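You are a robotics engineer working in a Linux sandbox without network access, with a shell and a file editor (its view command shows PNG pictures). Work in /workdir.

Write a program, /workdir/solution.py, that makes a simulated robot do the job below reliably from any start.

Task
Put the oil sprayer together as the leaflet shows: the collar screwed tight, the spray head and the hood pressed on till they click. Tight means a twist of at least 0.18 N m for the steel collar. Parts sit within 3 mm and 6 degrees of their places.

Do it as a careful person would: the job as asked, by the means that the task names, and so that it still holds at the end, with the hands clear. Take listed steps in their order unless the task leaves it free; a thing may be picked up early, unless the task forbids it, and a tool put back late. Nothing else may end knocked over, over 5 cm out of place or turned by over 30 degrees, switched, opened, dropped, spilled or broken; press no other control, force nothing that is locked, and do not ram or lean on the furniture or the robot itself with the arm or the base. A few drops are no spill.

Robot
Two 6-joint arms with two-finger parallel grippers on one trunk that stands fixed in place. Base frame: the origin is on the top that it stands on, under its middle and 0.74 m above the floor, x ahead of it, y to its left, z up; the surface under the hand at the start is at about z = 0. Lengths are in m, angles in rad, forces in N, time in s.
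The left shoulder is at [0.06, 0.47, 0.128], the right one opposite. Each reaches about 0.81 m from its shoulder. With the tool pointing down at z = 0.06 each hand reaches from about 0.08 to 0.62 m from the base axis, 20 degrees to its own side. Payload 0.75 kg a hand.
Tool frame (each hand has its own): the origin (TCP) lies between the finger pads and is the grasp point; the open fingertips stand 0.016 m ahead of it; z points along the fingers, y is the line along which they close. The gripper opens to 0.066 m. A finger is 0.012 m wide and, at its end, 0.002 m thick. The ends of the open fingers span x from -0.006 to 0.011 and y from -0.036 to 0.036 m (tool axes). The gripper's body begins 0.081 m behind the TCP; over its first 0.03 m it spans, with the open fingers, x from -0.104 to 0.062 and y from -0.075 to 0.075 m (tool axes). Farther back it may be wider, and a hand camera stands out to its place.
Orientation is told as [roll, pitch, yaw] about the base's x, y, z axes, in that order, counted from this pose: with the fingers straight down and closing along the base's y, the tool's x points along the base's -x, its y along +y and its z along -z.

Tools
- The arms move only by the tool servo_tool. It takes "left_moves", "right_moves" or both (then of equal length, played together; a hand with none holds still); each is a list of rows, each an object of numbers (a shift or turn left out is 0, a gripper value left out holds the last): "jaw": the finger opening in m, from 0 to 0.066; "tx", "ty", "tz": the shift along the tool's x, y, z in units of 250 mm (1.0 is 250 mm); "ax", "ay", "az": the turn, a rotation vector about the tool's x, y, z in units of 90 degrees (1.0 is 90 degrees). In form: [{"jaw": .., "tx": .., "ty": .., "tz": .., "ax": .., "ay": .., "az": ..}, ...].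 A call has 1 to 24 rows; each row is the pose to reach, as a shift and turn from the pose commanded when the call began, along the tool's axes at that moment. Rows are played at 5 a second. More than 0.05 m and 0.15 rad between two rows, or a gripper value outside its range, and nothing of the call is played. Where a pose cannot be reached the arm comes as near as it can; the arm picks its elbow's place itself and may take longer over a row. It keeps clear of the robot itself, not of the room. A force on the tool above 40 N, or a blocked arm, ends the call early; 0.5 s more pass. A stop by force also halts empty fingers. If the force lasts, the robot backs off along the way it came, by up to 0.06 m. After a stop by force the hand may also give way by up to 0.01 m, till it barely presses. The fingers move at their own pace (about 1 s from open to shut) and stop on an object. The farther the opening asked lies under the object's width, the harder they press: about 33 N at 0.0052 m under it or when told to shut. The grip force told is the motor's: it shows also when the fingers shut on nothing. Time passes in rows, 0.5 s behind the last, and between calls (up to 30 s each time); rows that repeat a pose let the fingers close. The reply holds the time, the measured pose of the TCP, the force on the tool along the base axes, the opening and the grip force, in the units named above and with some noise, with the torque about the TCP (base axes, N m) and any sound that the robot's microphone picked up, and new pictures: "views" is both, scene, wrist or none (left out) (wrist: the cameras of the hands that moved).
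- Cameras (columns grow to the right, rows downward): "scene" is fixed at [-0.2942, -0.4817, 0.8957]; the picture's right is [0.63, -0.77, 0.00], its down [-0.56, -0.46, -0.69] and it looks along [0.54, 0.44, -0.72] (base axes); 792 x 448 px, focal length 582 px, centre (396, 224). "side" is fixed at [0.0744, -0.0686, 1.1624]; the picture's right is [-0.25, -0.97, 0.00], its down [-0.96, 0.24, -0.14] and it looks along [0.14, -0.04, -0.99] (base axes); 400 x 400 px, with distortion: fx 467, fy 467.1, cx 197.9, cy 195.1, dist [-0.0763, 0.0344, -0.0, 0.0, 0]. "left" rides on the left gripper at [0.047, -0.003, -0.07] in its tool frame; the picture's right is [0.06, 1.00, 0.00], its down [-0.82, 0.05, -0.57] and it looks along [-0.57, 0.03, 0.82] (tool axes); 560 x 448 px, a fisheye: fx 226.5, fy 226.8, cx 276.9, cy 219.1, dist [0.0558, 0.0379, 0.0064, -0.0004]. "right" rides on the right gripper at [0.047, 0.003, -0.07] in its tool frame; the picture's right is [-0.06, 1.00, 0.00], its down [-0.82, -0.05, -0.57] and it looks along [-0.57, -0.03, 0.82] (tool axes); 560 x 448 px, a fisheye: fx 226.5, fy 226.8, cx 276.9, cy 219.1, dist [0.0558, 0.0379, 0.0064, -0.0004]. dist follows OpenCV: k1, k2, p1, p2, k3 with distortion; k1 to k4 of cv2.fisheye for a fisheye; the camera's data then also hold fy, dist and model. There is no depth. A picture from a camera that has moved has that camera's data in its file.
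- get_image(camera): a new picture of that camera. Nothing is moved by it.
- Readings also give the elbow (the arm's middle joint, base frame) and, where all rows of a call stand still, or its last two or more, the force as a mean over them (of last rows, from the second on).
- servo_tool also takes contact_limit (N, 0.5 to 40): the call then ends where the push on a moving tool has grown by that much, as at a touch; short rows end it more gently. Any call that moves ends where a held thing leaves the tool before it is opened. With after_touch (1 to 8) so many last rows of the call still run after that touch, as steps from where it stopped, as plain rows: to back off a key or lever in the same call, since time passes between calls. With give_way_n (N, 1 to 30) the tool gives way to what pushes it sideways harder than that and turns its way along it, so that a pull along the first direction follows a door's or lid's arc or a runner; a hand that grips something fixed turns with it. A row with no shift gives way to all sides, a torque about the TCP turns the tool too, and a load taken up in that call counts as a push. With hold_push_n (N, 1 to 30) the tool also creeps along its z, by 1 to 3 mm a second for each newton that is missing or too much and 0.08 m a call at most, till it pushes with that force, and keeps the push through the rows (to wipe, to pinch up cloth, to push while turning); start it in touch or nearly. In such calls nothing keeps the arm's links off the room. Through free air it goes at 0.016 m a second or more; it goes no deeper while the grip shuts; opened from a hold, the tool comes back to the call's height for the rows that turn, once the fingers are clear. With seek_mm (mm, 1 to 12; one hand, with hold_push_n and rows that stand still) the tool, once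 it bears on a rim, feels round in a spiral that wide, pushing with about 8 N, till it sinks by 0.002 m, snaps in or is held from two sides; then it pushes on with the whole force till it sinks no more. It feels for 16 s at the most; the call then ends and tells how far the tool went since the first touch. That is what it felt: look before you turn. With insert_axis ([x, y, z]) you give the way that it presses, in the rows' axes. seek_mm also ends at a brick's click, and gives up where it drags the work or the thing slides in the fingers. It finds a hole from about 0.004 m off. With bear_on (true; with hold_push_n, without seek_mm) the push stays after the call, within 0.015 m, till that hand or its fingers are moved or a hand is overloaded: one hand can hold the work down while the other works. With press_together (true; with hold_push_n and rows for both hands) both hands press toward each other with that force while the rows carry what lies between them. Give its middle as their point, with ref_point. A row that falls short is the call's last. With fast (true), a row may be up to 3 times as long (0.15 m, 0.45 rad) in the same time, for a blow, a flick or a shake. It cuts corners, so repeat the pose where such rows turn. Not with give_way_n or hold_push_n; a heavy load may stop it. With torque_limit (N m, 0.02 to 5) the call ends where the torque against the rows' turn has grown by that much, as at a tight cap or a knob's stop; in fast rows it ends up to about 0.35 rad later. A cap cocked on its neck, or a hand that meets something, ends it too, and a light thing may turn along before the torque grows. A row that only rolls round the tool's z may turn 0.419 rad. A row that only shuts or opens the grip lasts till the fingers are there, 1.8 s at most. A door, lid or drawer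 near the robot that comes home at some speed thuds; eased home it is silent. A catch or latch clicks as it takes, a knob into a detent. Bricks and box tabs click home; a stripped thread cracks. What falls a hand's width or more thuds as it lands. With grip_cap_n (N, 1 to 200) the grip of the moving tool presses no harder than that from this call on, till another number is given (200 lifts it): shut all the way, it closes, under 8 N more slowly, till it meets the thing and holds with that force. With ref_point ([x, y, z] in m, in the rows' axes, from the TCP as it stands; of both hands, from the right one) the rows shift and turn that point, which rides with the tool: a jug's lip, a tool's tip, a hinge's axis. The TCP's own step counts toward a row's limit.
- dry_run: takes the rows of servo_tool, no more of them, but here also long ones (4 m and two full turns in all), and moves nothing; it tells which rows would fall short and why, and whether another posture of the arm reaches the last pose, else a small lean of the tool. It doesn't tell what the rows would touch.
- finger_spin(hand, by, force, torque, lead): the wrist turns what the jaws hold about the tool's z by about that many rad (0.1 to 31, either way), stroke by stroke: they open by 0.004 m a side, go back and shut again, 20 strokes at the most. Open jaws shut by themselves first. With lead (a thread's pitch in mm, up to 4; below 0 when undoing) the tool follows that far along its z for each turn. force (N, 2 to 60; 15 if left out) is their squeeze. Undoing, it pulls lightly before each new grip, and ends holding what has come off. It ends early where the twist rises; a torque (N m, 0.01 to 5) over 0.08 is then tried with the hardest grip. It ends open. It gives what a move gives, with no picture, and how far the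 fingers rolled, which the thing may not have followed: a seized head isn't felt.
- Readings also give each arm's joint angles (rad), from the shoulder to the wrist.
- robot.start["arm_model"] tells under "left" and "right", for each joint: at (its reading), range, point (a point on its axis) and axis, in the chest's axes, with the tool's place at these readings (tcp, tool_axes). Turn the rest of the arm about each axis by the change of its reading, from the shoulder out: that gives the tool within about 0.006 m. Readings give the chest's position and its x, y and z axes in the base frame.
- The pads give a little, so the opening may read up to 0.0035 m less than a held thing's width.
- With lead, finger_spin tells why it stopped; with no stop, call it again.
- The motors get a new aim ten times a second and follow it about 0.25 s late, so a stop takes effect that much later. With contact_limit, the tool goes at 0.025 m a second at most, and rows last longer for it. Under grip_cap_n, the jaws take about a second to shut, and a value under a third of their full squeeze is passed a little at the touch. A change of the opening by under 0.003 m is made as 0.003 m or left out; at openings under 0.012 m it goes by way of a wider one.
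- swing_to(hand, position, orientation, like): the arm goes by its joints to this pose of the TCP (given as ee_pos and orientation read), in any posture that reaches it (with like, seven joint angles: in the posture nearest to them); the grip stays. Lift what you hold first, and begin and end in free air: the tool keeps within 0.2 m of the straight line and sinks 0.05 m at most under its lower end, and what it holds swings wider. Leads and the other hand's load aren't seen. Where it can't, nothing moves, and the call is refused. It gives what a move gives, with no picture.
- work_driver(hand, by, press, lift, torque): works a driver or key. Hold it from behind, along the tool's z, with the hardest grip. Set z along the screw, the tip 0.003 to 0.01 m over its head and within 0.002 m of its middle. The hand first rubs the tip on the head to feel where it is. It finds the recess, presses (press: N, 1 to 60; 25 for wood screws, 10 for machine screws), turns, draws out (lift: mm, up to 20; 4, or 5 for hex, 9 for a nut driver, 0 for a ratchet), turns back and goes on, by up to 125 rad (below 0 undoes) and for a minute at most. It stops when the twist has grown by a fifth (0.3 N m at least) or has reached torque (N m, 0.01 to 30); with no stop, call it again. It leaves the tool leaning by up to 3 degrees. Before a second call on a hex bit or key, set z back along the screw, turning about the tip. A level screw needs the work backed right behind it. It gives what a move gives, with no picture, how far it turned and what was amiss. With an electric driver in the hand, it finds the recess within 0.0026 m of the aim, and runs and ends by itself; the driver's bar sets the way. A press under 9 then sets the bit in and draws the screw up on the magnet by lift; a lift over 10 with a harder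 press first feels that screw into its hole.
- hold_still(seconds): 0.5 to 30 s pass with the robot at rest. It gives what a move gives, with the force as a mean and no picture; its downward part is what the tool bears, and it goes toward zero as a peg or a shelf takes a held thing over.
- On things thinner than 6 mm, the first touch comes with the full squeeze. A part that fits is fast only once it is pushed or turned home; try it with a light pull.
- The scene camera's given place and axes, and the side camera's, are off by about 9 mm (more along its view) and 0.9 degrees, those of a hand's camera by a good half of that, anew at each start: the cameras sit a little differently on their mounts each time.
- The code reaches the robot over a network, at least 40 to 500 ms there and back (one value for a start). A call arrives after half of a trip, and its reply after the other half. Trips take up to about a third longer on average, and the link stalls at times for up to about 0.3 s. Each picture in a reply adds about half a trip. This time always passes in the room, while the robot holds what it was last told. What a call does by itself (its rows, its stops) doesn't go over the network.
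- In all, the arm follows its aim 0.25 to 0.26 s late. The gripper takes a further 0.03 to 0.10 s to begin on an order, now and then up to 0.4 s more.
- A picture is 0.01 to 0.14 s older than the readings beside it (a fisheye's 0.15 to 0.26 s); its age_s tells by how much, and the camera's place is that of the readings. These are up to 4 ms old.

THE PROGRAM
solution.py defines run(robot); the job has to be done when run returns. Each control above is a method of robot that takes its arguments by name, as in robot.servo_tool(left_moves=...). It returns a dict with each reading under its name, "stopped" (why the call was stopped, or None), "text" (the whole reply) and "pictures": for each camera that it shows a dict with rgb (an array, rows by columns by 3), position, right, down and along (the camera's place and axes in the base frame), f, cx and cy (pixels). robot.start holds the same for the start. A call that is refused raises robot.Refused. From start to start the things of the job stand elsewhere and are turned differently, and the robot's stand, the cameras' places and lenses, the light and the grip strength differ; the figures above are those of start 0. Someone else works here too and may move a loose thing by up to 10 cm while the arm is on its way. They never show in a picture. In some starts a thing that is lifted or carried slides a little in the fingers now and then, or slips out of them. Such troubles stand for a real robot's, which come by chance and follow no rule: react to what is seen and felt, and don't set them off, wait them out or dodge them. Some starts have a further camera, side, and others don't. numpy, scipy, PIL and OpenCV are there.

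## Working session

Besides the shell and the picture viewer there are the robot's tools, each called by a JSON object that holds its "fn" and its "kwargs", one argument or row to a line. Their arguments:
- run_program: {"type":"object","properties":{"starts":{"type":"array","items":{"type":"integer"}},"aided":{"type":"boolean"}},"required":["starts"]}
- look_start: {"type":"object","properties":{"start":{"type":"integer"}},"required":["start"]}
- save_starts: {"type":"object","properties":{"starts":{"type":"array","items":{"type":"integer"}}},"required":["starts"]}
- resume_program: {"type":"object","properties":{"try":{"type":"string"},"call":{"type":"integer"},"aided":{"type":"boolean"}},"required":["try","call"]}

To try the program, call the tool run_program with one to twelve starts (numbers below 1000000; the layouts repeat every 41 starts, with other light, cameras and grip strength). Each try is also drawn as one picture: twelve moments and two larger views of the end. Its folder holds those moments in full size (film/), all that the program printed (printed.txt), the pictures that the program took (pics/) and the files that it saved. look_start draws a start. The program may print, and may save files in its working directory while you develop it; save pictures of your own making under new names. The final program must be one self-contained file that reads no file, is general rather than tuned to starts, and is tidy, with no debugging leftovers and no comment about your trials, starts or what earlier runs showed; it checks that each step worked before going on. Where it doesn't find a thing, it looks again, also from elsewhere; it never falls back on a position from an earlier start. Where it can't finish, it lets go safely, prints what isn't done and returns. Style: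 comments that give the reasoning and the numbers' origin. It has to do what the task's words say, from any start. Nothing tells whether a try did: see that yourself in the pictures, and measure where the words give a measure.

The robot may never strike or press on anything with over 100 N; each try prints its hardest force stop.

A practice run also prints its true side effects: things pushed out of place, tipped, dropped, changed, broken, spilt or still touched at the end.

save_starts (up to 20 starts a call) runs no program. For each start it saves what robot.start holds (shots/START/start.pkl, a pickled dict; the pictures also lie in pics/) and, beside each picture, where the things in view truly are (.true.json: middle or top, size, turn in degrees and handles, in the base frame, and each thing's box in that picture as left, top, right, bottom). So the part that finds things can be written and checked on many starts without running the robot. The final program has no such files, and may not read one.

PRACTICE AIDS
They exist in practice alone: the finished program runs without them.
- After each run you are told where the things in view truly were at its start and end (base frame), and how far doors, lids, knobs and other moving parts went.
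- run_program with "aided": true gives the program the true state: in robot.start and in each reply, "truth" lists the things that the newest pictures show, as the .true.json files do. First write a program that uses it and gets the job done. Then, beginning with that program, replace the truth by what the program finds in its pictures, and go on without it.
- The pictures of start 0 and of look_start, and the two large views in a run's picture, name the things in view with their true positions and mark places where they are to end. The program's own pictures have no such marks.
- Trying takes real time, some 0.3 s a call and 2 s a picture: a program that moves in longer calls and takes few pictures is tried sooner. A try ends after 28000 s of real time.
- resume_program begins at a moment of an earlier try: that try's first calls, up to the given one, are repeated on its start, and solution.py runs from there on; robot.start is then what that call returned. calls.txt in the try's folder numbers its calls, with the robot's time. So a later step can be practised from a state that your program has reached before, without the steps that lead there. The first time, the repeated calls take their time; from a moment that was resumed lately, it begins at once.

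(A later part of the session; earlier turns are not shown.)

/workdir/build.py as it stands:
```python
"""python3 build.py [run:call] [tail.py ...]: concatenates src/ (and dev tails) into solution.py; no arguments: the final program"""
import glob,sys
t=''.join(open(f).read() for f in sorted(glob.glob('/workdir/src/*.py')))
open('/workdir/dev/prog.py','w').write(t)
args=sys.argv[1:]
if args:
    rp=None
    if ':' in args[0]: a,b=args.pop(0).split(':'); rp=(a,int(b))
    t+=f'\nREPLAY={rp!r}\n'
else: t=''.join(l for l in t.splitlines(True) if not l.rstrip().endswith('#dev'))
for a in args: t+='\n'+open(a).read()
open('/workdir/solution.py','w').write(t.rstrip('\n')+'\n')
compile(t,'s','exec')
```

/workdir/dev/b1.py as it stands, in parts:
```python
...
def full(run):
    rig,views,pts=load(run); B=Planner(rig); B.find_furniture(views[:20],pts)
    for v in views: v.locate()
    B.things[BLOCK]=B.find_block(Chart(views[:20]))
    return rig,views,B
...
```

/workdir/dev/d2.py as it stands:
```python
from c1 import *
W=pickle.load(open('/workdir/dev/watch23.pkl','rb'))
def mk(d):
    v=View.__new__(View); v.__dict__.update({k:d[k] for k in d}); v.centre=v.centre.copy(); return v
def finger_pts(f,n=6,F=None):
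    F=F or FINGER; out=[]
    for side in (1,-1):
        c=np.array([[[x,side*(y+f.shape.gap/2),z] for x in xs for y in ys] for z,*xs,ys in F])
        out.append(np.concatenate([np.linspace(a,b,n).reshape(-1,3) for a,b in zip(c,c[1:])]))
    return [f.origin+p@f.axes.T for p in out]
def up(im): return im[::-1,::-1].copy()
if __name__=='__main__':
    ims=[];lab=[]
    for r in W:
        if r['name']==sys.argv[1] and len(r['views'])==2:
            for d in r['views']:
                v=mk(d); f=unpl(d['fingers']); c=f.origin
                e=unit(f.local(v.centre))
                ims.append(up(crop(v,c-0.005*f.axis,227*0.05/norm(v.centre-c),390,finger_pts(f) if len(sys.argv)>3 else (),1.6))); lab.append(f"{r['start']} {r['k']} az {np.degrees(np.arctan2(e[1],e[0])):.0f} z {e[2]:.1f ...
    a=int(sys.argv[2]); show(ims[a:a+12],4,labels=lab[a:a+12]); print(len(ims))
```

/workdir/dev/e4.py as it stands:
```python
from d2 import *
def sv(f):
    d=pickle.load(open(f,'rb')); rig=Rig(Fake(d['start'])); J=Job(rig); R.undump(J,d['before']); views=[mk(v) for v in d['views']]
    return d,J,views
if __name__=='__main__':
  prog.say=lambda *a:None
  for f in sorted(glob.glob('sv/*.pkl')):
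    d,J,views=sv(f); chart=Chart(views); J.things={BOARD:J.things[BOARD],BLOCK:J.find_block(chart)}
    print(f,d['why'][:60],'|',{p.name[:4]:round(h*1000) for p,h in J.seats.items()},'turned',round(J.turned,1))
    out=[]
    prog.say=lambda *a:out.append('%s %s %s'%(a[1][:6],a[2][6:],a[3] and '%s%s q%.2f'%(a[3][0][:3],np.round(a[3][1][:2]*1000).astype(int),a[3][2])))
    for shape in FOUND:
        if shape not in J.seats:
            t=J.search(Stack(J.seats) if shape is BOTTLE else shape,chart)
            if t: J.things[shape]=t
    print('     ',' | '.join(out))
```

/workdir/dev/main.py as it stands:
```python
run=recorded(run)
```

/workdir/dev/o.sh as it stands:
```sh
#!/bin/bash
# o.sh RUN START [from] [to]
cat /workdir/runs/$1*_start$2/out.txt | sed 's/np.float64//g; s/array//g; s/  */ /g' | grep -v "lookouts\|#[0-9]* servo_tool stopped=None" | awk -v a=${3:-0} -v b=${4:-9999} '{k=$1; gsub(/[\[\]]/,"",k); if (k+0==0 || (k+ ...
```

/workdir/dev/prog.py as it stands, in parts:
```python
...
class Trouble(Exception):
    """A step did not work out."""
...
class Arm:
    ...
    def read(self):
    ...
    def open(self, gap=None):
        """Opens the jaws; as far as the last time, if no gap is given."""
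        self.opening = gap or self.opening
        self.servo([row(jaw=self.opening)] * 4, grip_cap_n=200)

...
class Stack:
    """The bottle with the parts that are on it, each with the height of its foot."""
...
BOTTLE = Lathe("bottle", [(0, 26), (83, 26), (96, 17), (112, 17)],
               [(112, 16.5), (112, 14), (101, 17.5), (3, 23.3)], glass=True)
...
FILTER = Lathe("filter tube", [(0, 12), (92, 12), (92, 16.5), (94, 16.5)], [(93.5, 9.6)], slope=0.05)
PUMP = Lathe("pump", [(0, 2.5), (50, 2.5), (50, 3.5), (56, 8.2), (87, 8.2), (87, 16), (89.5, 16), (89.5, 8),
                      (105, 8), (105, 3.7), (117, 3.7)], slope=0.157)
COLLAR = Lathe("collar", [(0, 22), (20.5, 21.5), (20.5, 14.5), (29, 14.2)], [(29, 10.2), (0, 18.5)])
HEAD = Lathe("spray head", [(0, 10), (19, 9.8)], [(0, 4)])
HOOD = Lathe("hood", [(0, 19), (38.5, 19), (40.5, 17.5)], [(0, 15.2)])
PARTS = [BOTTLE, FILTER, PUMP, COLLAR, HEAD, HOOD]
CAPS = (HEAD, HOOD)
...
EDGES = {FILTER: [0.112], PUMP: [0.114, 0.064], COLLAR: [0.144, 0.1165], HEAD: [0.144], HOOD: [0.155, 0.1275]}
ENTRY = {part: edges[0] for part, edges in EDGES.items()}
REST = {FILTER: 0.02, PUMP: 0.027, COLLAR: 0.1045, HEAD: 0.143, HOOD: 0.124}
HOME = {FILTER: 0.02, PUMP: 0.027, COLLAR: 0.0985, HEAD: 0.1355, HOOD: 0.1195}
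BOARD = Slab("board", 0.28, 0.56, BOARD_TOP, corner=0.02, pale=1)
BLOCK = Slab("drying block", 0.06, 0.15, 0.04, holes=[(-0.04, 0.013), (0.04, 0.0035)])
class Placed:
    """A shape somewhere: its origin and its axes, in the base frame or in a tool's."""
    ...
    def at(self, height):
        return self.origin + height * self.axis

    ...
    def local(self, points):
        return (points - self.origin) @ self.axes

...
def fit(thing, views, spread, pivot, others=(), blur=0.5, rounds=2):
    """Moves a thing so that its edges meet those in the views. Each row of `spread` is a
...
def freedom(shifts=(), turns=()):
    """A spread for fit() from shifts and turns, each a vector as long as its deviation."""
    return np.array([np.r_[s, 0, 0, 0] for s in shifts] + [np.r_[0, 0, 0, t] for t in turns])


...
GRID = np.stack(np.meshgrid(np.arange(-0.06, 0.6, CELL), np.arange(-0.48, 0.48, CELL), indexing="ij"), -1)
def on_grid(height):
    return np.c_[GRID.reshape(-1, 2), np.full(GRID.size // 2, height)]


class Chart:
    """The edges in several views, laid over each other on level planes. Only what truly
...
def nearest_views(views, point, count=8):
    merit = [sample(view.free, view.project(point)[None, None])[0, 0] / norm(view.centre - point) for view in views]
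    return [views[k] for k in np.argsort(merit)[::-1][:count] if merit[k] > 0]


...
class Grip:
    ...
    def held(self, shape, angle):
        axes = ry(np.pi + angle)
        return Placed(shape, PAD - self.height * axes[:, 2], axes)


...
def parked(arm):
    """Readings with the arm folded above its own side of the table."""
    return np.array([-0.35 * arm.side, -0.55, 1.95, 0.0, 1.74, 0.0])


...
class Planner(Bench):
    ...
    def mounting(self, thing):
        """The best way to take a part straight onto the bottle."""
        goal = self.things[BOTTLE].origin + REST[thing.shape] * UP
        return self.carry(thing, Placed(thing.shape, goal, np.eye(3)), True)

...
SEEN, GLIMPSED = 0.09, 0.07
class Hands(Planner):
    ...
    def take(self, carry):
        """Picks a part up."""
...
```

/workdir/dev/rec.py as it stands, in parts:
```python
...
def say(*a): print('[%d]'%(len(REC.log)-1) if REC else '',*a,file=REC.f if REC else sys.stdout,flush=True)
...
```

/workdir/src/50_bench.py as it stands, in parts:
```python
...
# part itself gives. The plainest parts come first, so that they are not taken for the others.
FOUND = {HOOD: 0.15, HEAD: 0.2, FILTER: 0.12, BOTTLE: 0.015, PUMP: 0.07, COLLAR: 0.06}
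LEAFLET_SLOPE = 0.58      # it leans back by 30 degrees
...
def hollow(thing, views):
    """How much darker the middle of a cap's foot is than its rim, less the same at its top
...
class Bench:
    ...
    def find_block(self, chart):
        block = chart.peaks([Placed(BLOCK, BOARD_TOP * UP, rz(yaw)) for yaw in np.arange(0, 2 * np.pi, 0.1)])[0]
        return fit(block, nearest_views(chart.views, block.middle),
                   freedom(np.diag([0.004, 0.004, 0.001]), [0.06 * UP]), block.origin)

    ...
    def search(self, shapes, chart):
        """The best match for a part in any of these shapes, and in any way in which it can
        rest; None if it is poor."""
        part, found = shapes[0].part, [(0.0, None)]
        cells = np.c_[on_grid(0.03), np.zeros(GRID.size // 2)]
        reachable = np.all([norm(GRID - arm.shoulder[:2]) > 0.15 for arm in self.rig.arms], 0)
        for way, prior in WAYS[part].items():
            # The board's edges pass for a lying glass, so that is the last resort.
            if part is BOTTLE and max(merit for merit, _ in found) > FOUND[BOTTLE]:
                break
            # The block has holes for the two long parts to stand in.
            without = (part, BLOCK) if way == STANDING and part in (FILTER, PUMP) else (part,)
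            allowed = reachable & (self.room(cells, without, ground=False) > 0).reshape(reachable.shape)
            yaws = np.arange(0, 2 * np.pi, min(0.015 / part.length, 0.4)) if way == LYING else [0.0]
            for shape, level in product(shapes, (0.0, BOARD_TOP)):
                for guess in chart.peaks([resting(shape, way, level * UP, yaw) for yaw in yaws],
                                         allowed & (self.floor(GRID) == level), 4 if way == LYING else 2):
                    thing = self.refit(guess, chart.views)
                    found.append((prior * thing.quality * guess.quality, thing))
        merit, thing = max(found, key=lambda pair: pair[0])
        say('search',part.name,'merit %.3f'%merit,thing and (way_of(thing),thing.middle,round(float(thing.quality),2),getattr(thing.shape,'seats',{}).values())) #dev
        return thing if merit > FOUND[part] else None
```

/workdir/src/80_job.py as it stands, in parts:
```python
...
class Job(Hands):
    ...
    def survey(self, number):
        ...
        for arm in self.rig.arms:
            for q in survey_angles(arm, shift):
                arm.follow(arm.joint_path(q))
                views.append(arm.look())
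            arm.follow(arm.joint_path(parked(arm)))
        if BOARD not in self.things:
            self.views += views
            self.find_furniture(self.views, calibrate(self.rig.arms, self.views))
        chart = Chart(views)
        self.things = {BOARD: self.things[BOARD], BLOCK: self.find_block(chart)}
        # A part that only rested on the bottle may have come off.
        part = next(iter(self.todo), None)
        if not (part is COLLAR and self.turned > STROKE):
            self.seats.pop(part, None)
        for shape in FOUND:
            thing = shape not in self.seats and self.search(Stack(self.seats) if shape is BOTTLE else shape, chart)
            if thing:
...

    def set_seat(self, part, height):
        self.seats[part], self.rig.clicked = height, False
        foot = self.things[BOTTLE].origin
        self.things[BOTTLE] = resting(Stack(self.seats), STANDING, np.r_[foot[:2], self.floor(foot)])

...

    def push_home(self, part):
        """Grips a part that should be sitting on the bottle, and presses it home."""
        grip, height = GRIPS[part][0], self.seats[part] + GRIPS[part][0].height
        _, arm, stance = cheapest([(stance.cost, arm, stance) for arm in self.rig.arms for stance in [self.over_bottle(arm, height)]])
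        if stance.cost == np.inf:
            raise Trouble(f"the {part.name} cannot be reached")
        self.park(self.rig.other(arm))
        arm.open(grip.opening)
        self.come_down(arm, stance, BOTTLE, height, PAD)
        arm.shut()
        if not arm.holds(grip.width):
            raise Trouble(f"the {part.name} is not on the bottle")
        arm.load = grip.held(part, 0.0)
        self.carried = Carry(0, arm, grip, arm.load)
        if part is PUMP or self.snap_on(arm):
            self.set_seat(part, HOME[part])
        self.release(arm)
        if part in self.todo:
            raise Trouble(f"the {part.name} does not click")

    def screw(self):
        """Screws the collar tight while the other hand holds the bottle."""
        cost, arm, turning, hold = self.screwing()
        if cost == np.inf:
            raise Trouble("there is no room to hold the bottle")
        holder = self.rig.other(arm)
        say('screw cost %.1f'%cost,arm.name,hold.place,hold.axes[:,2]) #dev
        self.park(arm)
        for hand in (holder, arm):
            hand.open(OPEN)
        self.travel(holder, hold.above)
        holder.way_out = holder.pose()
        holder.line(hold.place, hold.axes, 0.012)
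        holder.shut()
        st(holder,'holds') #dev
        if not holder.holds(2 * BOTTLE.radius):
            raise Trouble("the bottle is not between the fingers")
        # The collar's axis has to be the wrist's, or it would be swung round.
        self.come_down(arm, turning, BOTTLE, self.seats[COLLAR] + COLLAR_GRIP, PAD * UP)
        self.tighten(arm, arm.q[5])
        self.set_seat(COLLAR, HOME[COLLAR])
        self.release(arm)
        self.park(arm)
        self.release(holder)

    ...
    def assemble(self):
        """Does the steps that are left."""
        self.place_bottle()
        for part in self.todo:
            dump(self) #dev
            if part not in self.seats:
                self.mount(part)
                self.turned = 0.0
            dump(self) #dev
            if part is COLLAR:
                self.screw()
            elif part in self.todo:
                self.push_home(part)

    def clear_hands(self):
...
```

View /workdir/v.png

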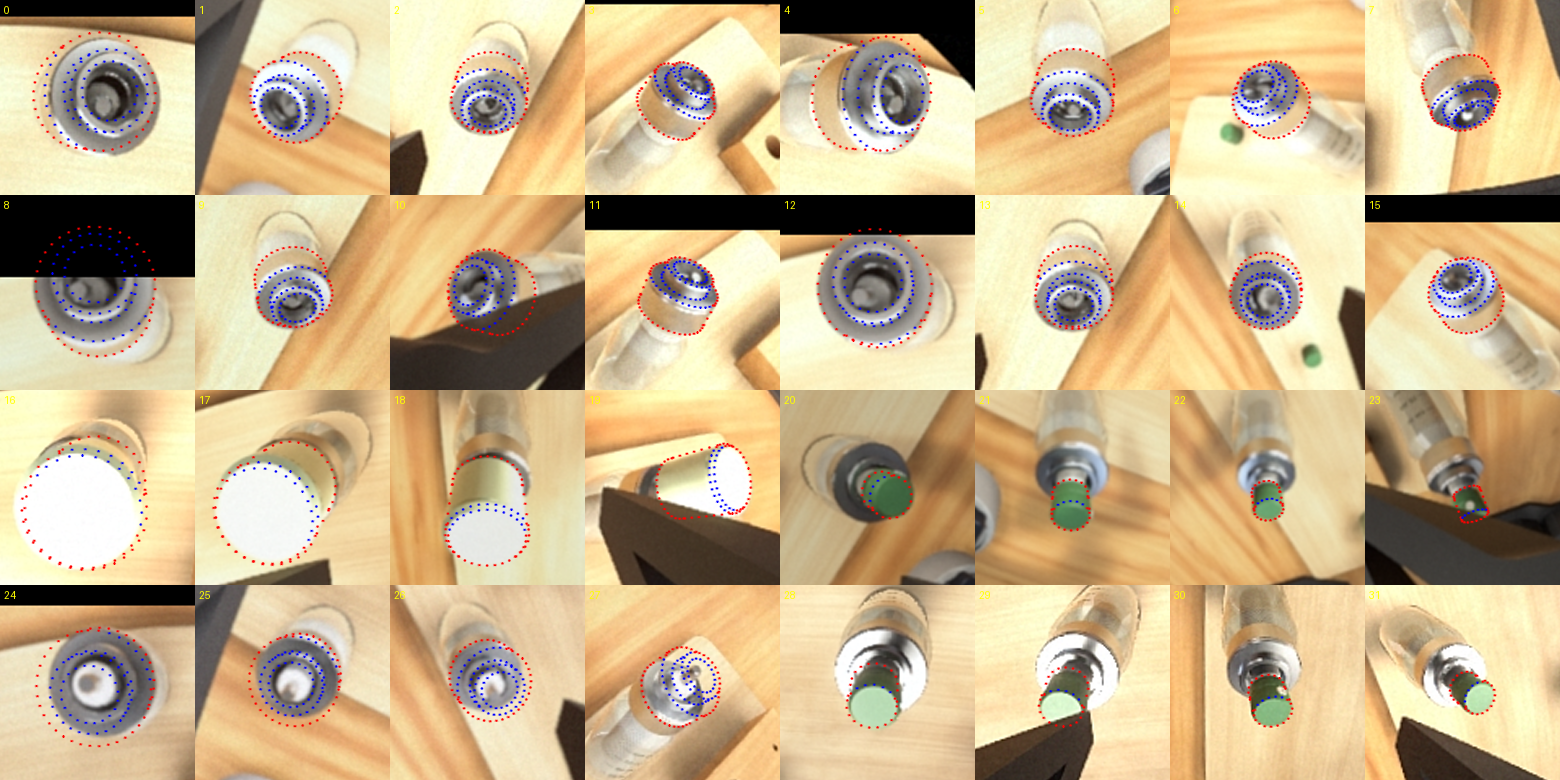

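```bash
cd /workdir && python3 - <<'E'
p='src/50_bench.py'; s=open(p).read()
s=s.replace('''        cells = np.c_[on_grid(0.03), np.zeros(GRID.size // 2)]
        reachable''','''        cells = np.c_[on_grid(0.03), np.full(GRID.size // 2, 0.008)]      # no part is thinner about its middle
        reachable''')
s=s.replace("FOUND = {HOOD: 0.15, HEAD: 0.2, FILTER: 0.12, BOTTLE: 0.015, PUMP: 0.07, COLLAR: 0.06}","FOUND = {HOOD: 0.15, HEAD: 0.2, FILTER: 0.16, BOTTLE: 0.015, PUMP: 0.07, COLLAR: 0.07}")
open(p,'w').write(s)
p='src/80_job.py'; s=open(p).read()
a=s.index('        chart = Chart(views)'); b=s.index('    def set_seat')
s=s[:a]+'''        self.find_things(views)

    def find_things(self, views):
        """The part that was last in work may be anywhere on the bottle or off it."""
        chart = Chart(views)
        self.things = {BOARD: self.things[BOARD], BLOCK: self.find_block(chart)}
        part = next(iter(self.todo), None) if self.carried else None
        self.seats.pop(part, None)
        heights = sorted({HOME[part], REST[part], EDGES[part][-1]}) if part else []
        stacks = [Stack(self.seats)] + [Stack({**self.seats, part: height}) for height in heights]
        for shape in FOUND:
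            thing = shape not in self.seats and self.search(stacks if shape is BOTTLE else [shape], chart)
            if thing:
                self.things[shape] = Placed(stacks[0], thing.origin, thing.axes) if shape is BOTTLE else thing
        if part and part not in self.things and BOTTLE in self.things:
            self.find_on_bottle(part, heights, views)
        for shape in PARTS:
            if shape not in (*self.things, *self.seats):
                raise Trouble(f"the {shape.name} was not found")

    def find_on_bottle(self, part, heights, views):
        """A part that sits high or askew counts as loose, and so does a cap that has not
        clicked; it will be taken off and put on anew."""
        bottle = self.things[BOTTLE]
        guesses = [Placed(part, bottle.at(height), np.eye(3)) for height in heights]
        if part is FILTER:
            # Its edges are those of the bottle's neck, but its dark bore is plain.
            if hollow(guesses[0], views) < -3:
                self.set_seat(part, HOME[part])
            return
        views, spread = nearest_views(views, bottle.at(ENTRY[part])), freedom(0.003 * np.eye(3), 0.08 * np.eye(3)[:2])
        seen = max((fit(guess, views, spread, guess.middle, [bottle]) for guess in guesses), key=lambda seen: seen.quality)
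        height = bottle.local(seen.origin)[2]
        say('on bottle',part.name,'q %.2f'%seen.quality,np.round(bottle.local(seen.origin)*1000,1),np.round(np.degrees(seen.axis[:2]))) #dev
        if seen.quality < SEEN:
            return
        if self.rig.clicked if part in CAPS else height < REST[part] + 0.004:
            self.set_seat(part, max(height, HOME[part] + 0.0005) if part is COLLAR else HOME[part])
        else:
            self.things[part] = seen

'''+s[b:]
a=s.index('    def push_home'); b=s.index('    def screw(self)')
s=s[:a]+s[b:]
s=s.replace('''                self.screw()
            elif part in self.todo:
                self.push_home(part)
''','''                self.screw()
''')
open(p,'w').write(s)
E
python3 build.py dev/rec.py dev/main.py; cat > dev/e8.py <<'E'
from e4 import *
cases=[('108_150',PUMP),('103_143',PUMP),('116_162',PUMP),('116_162',FILTER),('111_101',FILTER),('100_175',PUMP),('107_169',PUMP),('116_237',PUMP),('107_285',COLLAR),('116_237',COLLAR),('105_247',COLLAR),('114_217',COLLAR),('114_297',COLLAR),('105_247',HEAD),('107_437',HEAD),('116_382',HEAD),('116_382',HOOD),('109_278',HOOD),('112_306',HOOD)]
for f,part in cases:
    d,J,views=sv(f'sv/{f}.pkl'); i=PARTS.index(part); J.seats={p:HOME[p] for p in PARTS[1:i]}; J.carried=1
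    out=[]; prog.say=lambda *a:out.append(a)
    # look on the bottle whatever the table shows
    chart=Chart(views); J.things={BOARD:J.things[BOARD],BLOCK:J.find_block(chart)}
    heights = sorted({HOME[part], REST[part], EDGES[part][-1]})
    stacks = [Stack(J.seats)] + [Stack({**J.seats, part: height}) for height in heights]
    t=J.search(stacks,chart); J.things[BOTTLE]=Placed(stacks[0],t.origin,t.axes); J.find_on_bottle(part,heights,views)
    print(f,part.name,out[0][2],[round(h*1000) for h in t.shape.seats.values()],*(out[1][2:] if out[1:] else ()),'-> seat',J.seats.get(part),'loose',part in J.things,flush=True)
E
cd dev; time python3 e8.py
```

```text
108_150 pump merit 0.148 [0, 20] q 0.19 [ 2.9 -1.  24.5] [-2.  1.] -> seat 0.027 loose False
103_143 pump merit 0.199 [0, 20] q 0.17 [-0.   0.7 25. ] [-0.  0.] -> seat 0.027 loose False
116_162 pump merit 0.206 [0, 20] q 0.23 [-1.  -0.4 24.5] [1. 0.] -> seat 0.027 loose False
116_162 filter tube merit 0.206 [0, 20] -> seat 0.02 loose False
111_101 filter tube merit 0.050 [0] -> seat None loose False
100_175 pump merit 0.165 [0, 20, 27] q 0.28 [ 0.4 -0.8 27.1] [-0.  0.] -> seat 0.027 loose False
107_169 pump merit 0.086 [0, 20, 27] q 0.24 [ 0.4  1.5 28. ] [-0. -1.] -> seat 0.027 loose False
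116_237 pump merit 0.170 [0, 20, 27] q 0.30 [-2.   0.5 26.4] [ 1. -0.] -> seat 0.027 loose False
107_285 collar merit 0.130 [0, 20, 27] q 0.07 [ 4.7 -2.8 97. ] [1. 1.] -> seat None loose False
116_237 collar merit 0.170 [0, 20, 27] q 0.06 [ 4.7 -0.6 96.1] [3. 3.] -> seat None loose False
105_247 collar merit 0.092 [0, 20, 27, 98] q 0.19 [-0.4 -0.5 99. ] [3. 3.] -> seat 0.099 loose False
114_217 collar merit 0.045 [0, 20, 27, 116] q 0.13 [  0.1  -2.5 115. ] [-5. 10.] -> seat None loose True
114_297 collar merit 0.039 [0, 20, 27, 116] q 0.16 [  0.6  -2.3 114.5] [-5.  7.] -> seat None loose True
105_247 spray head merit 0.092 [0, 20, 27, 98] q 0.09 [  2.6   0.4 136.5] [ 1. -2.] -> seat None loose False
107_437 spray head merit 0.055 [0, 20, 27, 98] q 0.09 [ -1.4   0.2 134.4] [ 2. -1.] -> seat None loose True
116_382 spray head merit 0.112 [0, 20, 27, 98, 136] q 0.33 [ -0.5   0.3 135. ] [1. 2.] -> seat None loose True
116_382 hood merit 0.112 [0, 20, 27, 98, 136] q 0.08 [  5.1  -7.  114.3] [-0.  1.] -> seat None loose False
109_278 hood merit 0.125 [0, 20, 27, 98, 136] q 0.10 [ -0.3   0.8 107.1] [-0.  2.] -> seat None loose True
112_306 hood merit 0.103 [0, 20, 27, 98, 136, 128] q 0.23 [ -0.   -0.8 127. ] [0. 2.] -> seat None loose True
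real	1m0.309s
user	1m31.108s
sys	0m1.427s
```

```bash
cd /workdir && python3 - <<'E'
p='src/80_job.py'; s=open(p).read()
a=s.index('    def find_things'); b=s.index('    def set_seat')
s=s[:a]+'''    def find_things(self, views):
        """The part that was last in work may be on the table, or on the bottle: home, resting,
        or caught on its last edge. The bottle is looked for in each of these shapes."""
        chart = Chart(views)
        self.things = {BOARD: self.things[BOARD], BLOCK: self.find_block(chart)}
        part = next(iter(self.todo), None) if self.carried else None
        self.seats.pop(part, None)
        heights = sorted({HOME[part], REST[part], EDGES[part][-1]}) if part else []
        stacks = [Stack(self.seats)] + [Stack({**self.seats, part: height}) for height in heights]
        for shape in FOUND:
            thing = shape not in self.seats and self.search(stacks if shape is BOTTLE else [shape], chart)
            if thing:
                self.things[shape] = thing
        if BOTTLE in self.things:
            seen = self.things[BOTTLE]
            self.things[BOTTLE] = Placed(stacks[0], seen.origin, seen.axes)
            if part in seen.shape.seats and part not in self.things:
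                self.note_on_bottle(part, seen.shape.seats[part], views)
        for shape in PARTS:
            if shape not in (*self.things, *self.seats):
                raise Trouble(f"the {shape.name} was not found")

    def note_on_bottle(self, part, height, views):
        """A part that is caught counts as loose, and so does a cap that has not clicked: it will
        be taken off and put on anew. The collar is home only once it has been felt to be tight."""
        if self.rig.clicked if part in CAPS else height <= REST[part]:
            self.set_seat(part, height + 0.0005 if part is COLLAR else HOME[part])
        else:
            bottle = self.things[BOTTLE]
            guess = Placed(part, bottle.at(height), bottle.axes)
            self.things[part] = fit(guess, nearest_views(views, guess.middle),
                                    freedom(0.003 * np.eye(3), 0.08 * np.eye(3)[:2]), guess.middle)
        say('on bottle',part.name,height,part in self.things) #dev

'''+s[b:]
open(p,'w').write(s)
E
python3 build.py dev/rec.py dev/main.py; cat > dev/e9.py <<'E'
from e4 import *
for f,part in [('114_217',COLLAR),('112_306',HOOD),('116_382',HEAD),('116_162',FILTER),('107_437',HEAD)]:
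    d,J,views=sv(f'sv/{f}.pkl'); i=PARTS.index(part); J.seats={p:HOME[p] for p in PARTS[1:i]}; J.carried=1
    prog.say=lambda *a:None
    J.find_things(views); print(f,{p.name:h for p,h in J.seats.items()},[p.name for p in J.things])
    for a in J.rig.arms: a.q=parked(a)
    if part in J.things:
        t=J.things[part]; c=J.mounting(t); print('   ',t.origin,t.axis,'cost',c.cost,c.arm and (c.arm.name,c.held.axis,c.take.axes[:,2]))
E
cd dev; time python3 e9.py
```

```text
114_217 {'filter tube': 0.02, 'pump': 0.027} ['board', 'drying block', 'hood', 'spray head', 'bottle', 'collar']
    [0.1967 0.0193 0.1263] [-0.094   0.1699  0.981 ] cost 1.7591438913040176 ('left', array([ 0.,  0., -1.]), array([ 0.094 , -0.1699, -0.981 ]))
112_306 {'filter tube': 0.02, 'pump': 0.027, 'collar': 0.0985, 'spray head': 0.1355} ['board', 'drying block', 'bottle', 'hood']
    [ 0.243  -0.0064  0.1382] [0.0064 0.0263 0.9996] cost 1.4918723399201324 ('right', array([-0.1736,  0.    , -0.9848]), array([ 0.0387,  0.1418, -0.9891]))
116_382 {'filter tube': 0.02, 'pump': 0.027, 'collar': 0.0985} ['board', 'drying block', 'hood', 'bottle', 'spray head']
    [ 0.1689 -0.0493  0.1471] [0.0225 0.0403 0.9989] cost 1.8279034650835686 ('right', array([ 0.,  0., -1.]), array([-0.0225, -0.0403, -0.9989]))
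116_162 {'filter tube': 0.02} ['board', 'drying block', 'hood', 'spray head', 'bottle', 'pump', 'collar']
107_437 {'filter tube': 0.02, 'pump': 0.027, 'collar': 0.0985} ['board', 'drying block', 'hood', 'spray head', 'bottle']
    [ 0.0859 -0.2385  0.02  ] [ 0.  0. -1.] cost inf None
real	0m29.642s
user	0m46.620s
sys	0m0.675s
```

{"fn": "run_program", "kwargs": {
  "starts": [107,112,113,114,118,119,120,121]
}}

```text
start 107: the program ran to its end; ended at 914 s after 322 calls; force stops 0; side effects: none; picture: runs/026_start107/film.png
truly, at the start (base frame, m): glass sprayer bottle middle [0.215, -0.097, 0.068], turned 100.0 degrees; steel filter tube middle [0.335, 0.203, 0.059], turned -30.0 degrees; white spray pump middle [0.326, 0.156, 0.023], turned -33.0 degrees; steel collar middle [0.35, 0.072, 0.027], turned -146.0 degrees; green spray head middle [0.131, -0.089, 0.022], turned 63.0 degrees; pale green hood middle [0.326, -0.201, 0.032], turned -147.0 degrees; drying block middle [0.258, 0.165, 0.032], turned -90.0 degrees; small maple board middle [0.258, 0.0, 0.006], turned -90.0 degrees; oil sprayer leaflet middle [0.524, -0.036, 0.133], turned -92.0 degrees
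truly, at the end (base frame, m): glass sprayer bottle middle [0.255, 0.001, 0.068], turned 99.0 degrees; steel filter tube middle [0.255, 0.001, 0.079], turned -81.0 degrees; white spray pump middle [0.255, 0.001, 0.098], turned 166.0 degrees; steel collar middle [0.255, 0.001, 0.125], turned -104.0 degrees; green spray head middle [0.255, 0.001, 0.157], turned -146.0 degrees; pale green hood middle [0.255, 0.001, 0.152], turned -103.0 degrees; drying block middle [0.258, 0.165, 0.032], turned -90.0 degrees
Trouble: the collar is not where it was.
The oil sprayer is put together.

start 112: the program ran to its end; ended at 660 s after 274 calls; force stops 0; side effects: none; picture: runs/026_start112/film.png
truly, at the start (base frame, m): glass sprayer bottle middle [0.313, -0.228, 0.068], turned 73.0 degrees; steel filter tube middle [0.403, -0.038, 0.059], turned 39.0 degrees; white spray pump middle [0.339, 0.046, 0.023], turned 88.0 degrees; steel collar middle [0.445, 0.094, 0.027], turned -173.0 degrees; green spray head middle [0.227, 0.095, 0.022], turned 102.0 degrees; pale green hood middle [0.361, -0.151, 0.032], turned -109.0 degrees; drying block middle [0.335, 0.135, 0.032], turned -87.0 degrees; small maple board middle [0.343, -0.03, 0.006], turned -87.0 degrees; oil sprayer leaflet middle [0.619, 0.043, 0.133], turned -93.0 degrees
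truly, at the end (base frame, m): glass sprayer bottle middle [0.241, -0.013, 0.068], turned 88.0 degrees; steel filter tube middle [0.241, -0.013, 0.079], turned 28.0 degrees; steel collar middle [0.241, -0.013, 0.125], turned 117.0 degrees; green spray head middle [0.241, -0.012, 0.157], turned -3.0 degrees; pale green hood middle [0.241, -0.013, 0.152], turned -124.0 degrees; drying block middle [0.335, 0.135, 0.032], turned -87.0 degrees
The oil sprayer is put together.

start 113: the program ran to its end; ended at 748 s after 281 calls; force stops 0; side effects: none; picture: runs/026_start113/film.png
truly, at the start (base frame, m): glass sprayer bottle middle [0.216, -0.083, 0.068], turned -89.0 degrees; steel filter tube middle [0.364, 0.057, 0.059], turned 178.0 degrees; white spray pump middle [0.324, -0.016, 0.023], turned 180.0 degrees; steel collar middle [0.293, -0.105, 0.027], turned -172.0 degrees; green spray head middle [0.199, -0.289, 0.022], turned 112.0 degrees; pale green hood middle [0.288, -0.177, 0.032], turned -164.0 degrees; oil sprayer leaflet middle [0.528, -0.181, 0.133], turned -92.0 degrees
truly, at the end (base frame, m): glass sprayer bottle middle [0.199, -0.043, 0.068], turned -94.0 degrees; steel filter tube middle [0.199, -0.044, 0.079], turned 148.0 degrees; white spray pump middle [0.199, -0.043, 0.098], turned -55.0 degrees; steel collar middle [0.199, -0.043, 0.125], turned -68.0 degrees; green spray head middle [0.199, -0.043, 0.157], turned 52.0 degrees; pale green hood middle [0.199, -0.043, 0.152], turned -105.0 degrees; drying block middle [0.253, 0.082, 0.032], turned -89.0 degrees; oil sprayer leaflet middle [0.528, -0.181, 0.133], turned -92.0 degrees; small maple board middle [0.256, -0.083, 0.006], turned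 -89.0 degrees
The oil sprayer is put together.

start 114: the program ran to its end; ended at 666 s after 285 calls; force stops 0; side effects: none; picture: runs/026_start114/film.png
truly, at the start (base frame, m): glass sprayer bottle middle [0.261, 0.101, 0.068], turned 94.0 degrees; steel filter tube middle [0.349, 0.235, 0.059], turned 157.0 degrees; white spray pump middle [0.388, 0.113, 0.024], turned -162.0 degrees; steel collar middle [0.399, -0.03, 0.027], turned -166.0 degrees; green spray head middle [0.203, -0.126, 0.022], turned -21.0 degrees; pale green hood middle [0.366, -0.148, 0.032], turned -165.0 degrees; drying block middle [0.288, 0.219, 0.032], turned -89.0 degrees; small maple board middle [0.292, 0.055, 0.006], turned -89.0 degrees; oil sprayer leaflet middle [0.581, 0.048, 0.133], turned -90.0 degrees
truly, at the end (base frame, m): glass sprayer bottle middle [0.205, 0.024, 0.068], turned 151.0 degrees; steel filter tube middle [0.205, 0.025, 0.079], turned 125.0 degrees; white spray pump middle [0.205, 0.025, 0.098], turned 21.0 degrees; steel collar middle [0.205, 0.024, 0.125], turned -89.0 degrees; green spray head middle [0.205, 0.025, 0.157], turned 0.0 degrees; pale green hood middle [0.205, 0.024, 0.152], turned -90.0 degrees; drying block middle [0.288, 0.219, 0.032], turned -89.0 degrees; small maple board middle [0.292, 0.055, 0.006], turned -89.0 degrees
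The oil sprayer is put together.

start 118: the program ran to its end; ended at 688 s after 275 calls; force stops 0; side effects: none; picture: runs/026_start118/film.png
truly, at the start (base frame, m): glass sprayer bottle middle [0.168, -0.062, 0.068], turned 14.0 degrees; steel filter tube middle [0.297, 0.116, 0.059], turned -41.0 degrees; white spray pump middle [0.225, 0.051, 0.023], turned -78.0 degrees; steel collar middle [0.287, -0.08, 0.027], turned 102.0 degrees; green spray head middle [0.106, 0.044, 0.022], turned 19.0 degrees; pale green hood middle [0.279, -0.198, 0.032], turned 155.0 degrees; drying block middle [0.204, 0.144, 0.032], turned -89.0 degrees; oil sprayer leaflet middle [0.469, 0.021, 0.133], turned -90.0 degrees; small maple board middle [0.207, -0.021, 0.006], turned -89.0 degrees
truly, at the end (base frame, m): glass sprayer bottle middle [0.262, -0.003, 0.068], turned 74.0 degrees; steel filter tube middle [0.261, -0.003, 0.079], turned -50.0 degrees; white spray pump middle [0.261, -0.003, 0.098], turned 161.0 degrees; steel collar middle [0.262, -0.003, 0.125], turned 77.0 degrees; green spray head middle [0.261, -0.003, 0.157], turned -64.0 degrees; pale green hood middle [0.262, -0.003, 0.152], turned -176.0 degrees; drying block middle [0.204, 0.144, 0.032], turned -89.0 degrees
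The oil sprayer is put together.

start 119: the program ran to its end; ended at 668 s after 274 calls; force stops 0; side effects: none; picture: runs/026_start119/film.png
truly, at the start (base frame, m): glass sprayer bottle middle [0.263, 0.082, 0.068], turned -92.0 degrees; steel filter tube middle [0.391, 0.068, 0.059], turned 168.0 degrees; white spray pump middle [0.393, 0.136, 0.023], turned -169.0 degrees; steel collar middle [0.311, -0.005, 0.027], turned 75.0 degrees; green spray head middle [0.185, -0.067, 0.022], turned 100.0 degrees; pale green hood middle [0.384, -0.152, 0.032], turned -143.0 degrees; drying block middle [0.307, 0.246, 0.032], turned -92.0 degrees; small maple board middle [0.303, 0.081, 0.006], turned -92.0 degrees; oil sprayer leaflet middle [0.572, 0.104, 0.133], turned -90.0 degrees
truly, at the end (base frame, m): glass sprayer bottle middle [0.209, 0.058, 0.068], turned -78.0 degrees; steel filter tube middle [0.208, 0.059, 0.079], turned 131.0 degrees; white spray pump middle [0.208, 0.058, 0.098], turned 22.0 degrees; steel collar middle [0.209, 0.058, 0.125], turned 94.0 degrees; green spray head middle [0.208, 0.058, 0.157], turned 85.0 degrees; pale green hood middle [0.209, 0.058, 0.152], turned -113.0 degrees; drying block middle [0.307, 0.246, 0.032], turned -92.0 degrees; small maple board middle [0.303, 0.081, 0.006], turned -92.0 degrees
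The oil sprayer is put together.

start 120: the program ran to its end; ended at 676 s after 269 calls; force stops 0; side effects: none; picture: runs/026_start120/film.png
truly, at the start (base frame, m): glass sprayer bottle middle [0.215, -0.003, 0.068], turned -89.0 degrees; steel filter tube middle [0.374, -0.057, 0.059], turned 24.0 degrees; white spray pump middle [0.337, 0.097, 0.023], turned 68.0 degrees; steel collar middle [0.29, 0.004, 0.027], turned 73.0 degrees; green spray head middle [0.165, -0.079, 0.022], turned -169.0 degrees; pale green hood middle [0.29, -0.185, 0.032], turned -148.0 degrees; drying block middle [0.251, 0.163, 0.032], turned -89.0 degrees; oil sprayer leaflet middle [0.526, 0.012, 0.133], turned -91.0 degrees; small maple board middle [0.255, -0.002, 0.006], turned -89.0 degrees
truly, at the end (base frame, m): glass sprayer bottle middle [0.216, 0.002, 0.068], turned -90.0 degrees; steel filter tube middle [0.216, 0.001, 0.079], turned 67.0 degrees; white spray pump middle [0.216, 0.001, 0.098], turned -52.0 degrees; steel collar middle [0.216, 0.002, 0.125], turned 77.0 degrees; green spray head middle [0.216, 0.001, 0.157], turned -23.0 degrees; pale green hood middle [0.216, 0.002, 0.152], turned 122.0 degrees; drying block middle [0.251, 0.163, 0.032], turned -89.0 degrees
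The oil sprayer is put together.

start 121: the program ran to its end; ended at 1093 s after 500 calls; force stops 0; side effects: none; picture: runs/026_start121/film.png
truly, at the start (base frame, m): glass sprayer bottle middle [0.288, -0.206, 0.068], turned 55.0 degrees; steel filter tube middle [0.32, 0.196, 0.059], turned 125.0 degrees; white spray pump middle [0.348, 0.038, 0.023], turned -175.0 degrees; steel collar middle [0.24, -0.072, 0.027], turned 88.0 degrees; green spray head middle [0.147, -0.145, 0.022], turned -67.0 degrees; pale green hood middle [0.361, -0.074, 0.032], turned -19.0 degrees; drying block middle [0.247, 0.215, 0.032], turned -89.0 degrees; oil sprayer leaflet middle [0.525, 0.088, 0.133], turned -93.0 degrees
truly, at the end (base frame, m): glass sprayer bottle middle [0.233, 0.014, 0.068], turned 84.0 degrees; steel filter tube middle [0.233, 0.013, 0.079], turned 54.0 degrees; white spray pump middle [0.232, 0.014, 0.098], turned -60.0 degrees; steel collar middle [0.233, 0.014, 0.125], turned 99.0 degrees; green spray head middle [0.232, 0.014, 0.157], turned -30.0 degrees; pale green hood middle [0.233, 0.014, 0.152], turned 30.0 degrees; drying block middle [0.247, 0.215, 0.032], turned -89.0 degrees; small maple board middle [0.249, 0.05, 0.006], turned -89.0 degrees
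Trouble: the filter tube does not go in.
Trouble: the spray head is not where it was.
The oil sprayer is put together.
```

```bash
cd /workdir; W=130 dev/o.sh 026 121 46 260
```

```text
[48] search hood merit 0.539 ('standing', ([ 0.3653, -0.0761, 0.0326]), 0.49, dict_values([]))
[48] search spray head merit 0.430 ('standing', ([ 0.1496, -0.1448, 0.0215]), 0.4, dict_values([]))
[48] search filter tube merit 0.614 ('standing', ([0.3254, 0.195 , 0.0607]), 0.48, dict_values([]))
[48] search bottle merit 0.073 ('standing', ([ 0.2904, -0.2072, 0.0687]), 0.17, dict_values([0.0]))
[48] search pump merit 0.271 ('lying', ([0.3527, 0.0363, 0.0239]), 0.4, dict_values([]))
[48] search collar merit 0.122 ('standing', ([ 0.2434, -0.0729, 0.0271]), 0.18, dict_values([]))
[48] bottle [((13.0), ([0.2018, 0.0218])), ((12.5), ([0.2406, 0.0124])), ((12.9), ([0.2813, 0.0022])), ((13.4), ([ 0.1722, -0.0087
[48] move bottle cost 0.5 right 0.1035 [ 0. 0. -1.] to [0.2406 0.0124 0.1255]
[51] down bottle q 0.20 [-0.1 0.6 0.2] tilt 0.0
[53] down bottle q 0.19 [-0. 0. 0.] tilt 0.0
[56] gripped right p [ 291.6 -204.6 126.8] gap 32.9
[63] set bottle q 0.15 [-1.7 0.4 -0.3] tilt 0.0
[63] mount filter tube cost 1.6 left 0.087 [-0.1736 0. -0.9848]
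[68] down filter tube q 0.45 [0.1 0.5 1.6] tilt 0.0
[70] down filter tube q 0.41 [-0. -0. 0.] tilt 0.0
[75] gripped left p [326.6 195.4 112.8] gap 30.0
[78] over bottle q 0.13 [ 0.5 -1.7 0. ] tilt 0.0
[81] sight bottle q 0.14 [-0. -0. 1.9] tilt 0.0
[85] sight bottle q 0.29 [ 2.5 -1. -1.6] tilt 0.0
[85] watch2 filter tube q 0.15 [-0.4 0.6 -2.7] tilt 0.6
[88] sight bottle q 0.17 [ 2.3 -0.9 -1.7] tilt 0.0
[88] watch1 filter tube q 0.23 [ 0.5 -2.2 -0.1] tilt 1.5
[88] off 2.0
[93] settle failed [ 0.4706 0.2922 0.1029 18.0671 4.9053 3.957 ]
[93] poised [ 0.3 -0. 115.9]
[94] lower 0.104 [ -0.2 -0.5 109.3] [-1.2 1.7 0.2]
[96] sight bottle q 0.20 [ 2.3 -0.9 -1.5] tilt 0.0
[97] sight bottle q 0.21 [ 2.4 -0.9 -1.6] tilt 0.0
[100] sight bottle q 0.14 [-0. -0. 2.7] tilt 0.0
[100] watch2 filter tube q 0.18 [0.5 2.6 0.5] tilt 0.6
[103] sight bottle q 0.13 [-0.2 -0.3 2.4] tilt 0.0
[103] watch1 filter tube q 0.09 [ 0.2 -1.1 0.5] tilt 0.7
[103] off 1.6
[106] poised [ -0.5 -0.2 115.9]
[107] lower 0.104 [ 1. -0.5 110.1] [ 3. -5.4 4.7]
[109] sight bottle q 0.14 [0. 0. 1.9] tilt 0.0
[110] sight bottle q 0.14 [0. 0. 2.1] tilt 0.0
[114] sight bottle q 0.20 [ 2.3 -0.9 -1.8] tilt 0.0
[114] watch2 filter tube q 0.17 [ 0.2 -0.9 0.9] tilt 0.3
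[117] sight bottle q 0.15 [ 2.2 -0.9 -1.8] tilt 0.0
[117] watch1 filter tube q 0.21 [0.1 0.1 0.2] tilt 0.1
[117] off 0.7
[117] poised [ 0.7 -0. 115.6]
[118] lower 0.104 [ -0. -2.6 110.7] [ 5.9 -12.9 13.1]
[120] sight bottle q 0.17 [ 2.1 -0.9 -1.8] tilt 0.0
[121] sight bottle q 0.18 [ 2.1 -0.9 -1.8] tilt 0.0
[124] sight bottle q 0.14 [0.2 0.3 2.3] tilt 0.0
[124] watch2 filter tube q 0.15 [ 1. 4.3 -0.5] tilt 0.8
[129] settle failed [-1.396 2.0485 -4.7187 -8.3772 -8.4385 -1.1992]
[130] sight bottle q 0.14 [-0. -0. 1.9] tilt 0.0
[130] watch1 filter tube q 0.07 [ 0.4 -0.7 2.1] tilt 0.6
[130] off 1.0
[135] settle failed [ -0.2999 1.5508 0.2681 -3.2899 -12.3211 0.2094]
[135] poised [ 0.2 -0.1 114.6]
[136] lower 0.104 [ 1. 1.7 112.5] [ 1.7 -6.5 6.5]
[138] sight bottle q 0.15 [-0. -0. 1.9] tilt 0.0
[138] TROUBLE the filter tube does not go in
[189] search hood merit 0.541 ('standing', ([ 0.3653, -0.0763, 0.0327]), 0.49, dict_values([]))
[189] search spray head merit 0.347 ('standing', ([ 0.1493, -0.1448, 0.0218]), 0.36, dict_values([]))
[189] search filter tube merit 0.588 ('standing', ([0.3222, 0.2005, 0.0602]), 0.44, dict_values([]))
[189] search bottle merit 0.045 ('standing', ([0.239 , 0.0098, 0.0686]), 0.12, dict_values([0.0]))
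[189] search pump merit 0.251 ('lying', ([0.3531, 0.0359, 0.0235]), 0.37, dict_values([]))
[189] search collar merit 0.090 ('standing', ([ 0.2437, -0.0729, 0.0272]), 0.16, dict_values([]))
[189] bottle [((12.0), None), ((13.0), ([0.2022, 0.0188])), ((12.6), ([0.2406, 0.0076])), ((13.0), ([ 0.2806, -0.0024])), ((13.4),
[189] mount filter tube cost 1.6 left 0.087 [-0.1736 0. -0.9848]
[192] down filter tube q 0.43 [0.1 0.4 1.7] tilt 0.0
[194] down filter tube q 0.40 [-0. 0. 0.] tilt 0.0
[197] gripped left p [322.9 200.7 112.8] gap 29.3
[200] over bottle q 0.13 [-0.1 -1.2 0. ] tilt 0.0
[203] sight bottle q 0.19 [-0.2 -0.3 1.5] tilt 0.0
[207] sight bottle q 0.22 [ 1.8 -0.7 -2.2] tilt 0.0
[207] watch2 filter tube q 0.15 [ 3.6 -1. -2.2] tilt 2.4
[213] settle failed [-0.2076 -0.8467 0.8079 -6.0581 -4.4593 0.0614]
[214] sight bottle q 0.18 [ 1.7 -0.7 -2.2] tilt 0.0
[214] watch1 filter tube q 0.18 [ 0.3 -0.4 -0.3] tilt 0.3
[214] off 1.0
[219] settle failed [-0.7138 0.6039 1.0647 -3.6027 -3.0331 -0.2018]
[219] poised [ -0.5 -0.2 116.3]
[220] lower 0.104 [ 0.6 -1.1 103.6] [ 4.4 -8.4 3. ]
[221] lower 0.035 [ 0.3 0.2 35.2] [ 2.9 -7.6 0.9]
[224] sight bottle q 0.16 [ 1.5 -0.6 -1.5] tilt 0.0
[224] mount pump cost 3.0 left 0.099 [-0.866 0. -0.5 ]
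[230] down pump q 0.45 [-1.5 0.9 -1.6] tilt 0.9
[232] down pump q 0.44 [-0.3 -0.2 -0. ] tilt 0.4
[234] gripped left p [349.6 83.1 38.1] gap 14.4
[241] sight bottle q 0.14 [0.4 0.1 1. ] tilt 0.0
[245] sight bottle q 0.09 [ 0.7 -1. -0.2] tilt 0.0
[245] watch2 pump q 0.19 [-0.5 0.3 -3.2] tilt 1.8
[248] sight bottle q 0.09 [ 0.7 -1. -0.2] tilt 0.0
[248] watch1 pump q 0.15 [-0.4 -0.6 0.3] tilt 0.4
[248] off 0.1
[248] poised [ -0.1 0. 117.9]
[249] lower 0.106 [ -1.5 0.1 106.5] [-0.6 0.4 -1.5]
[252] poised [ 0.3 0.4 67.5]
[253] lower 0.056 [ 0.4 1.3 55.2] [-1.3 1.2 -1.7]
[254] lower 0.028 [ 1. -0.8 30.2] [-3.8 5.9 -0.7]
[257] sight bottle q 0.11 [ 0.9 -1.3 -0.5] tilt 0.0
[257] mount collar cost 2.0 right 0.0135 [ 0.342 0. -0.9397]
```

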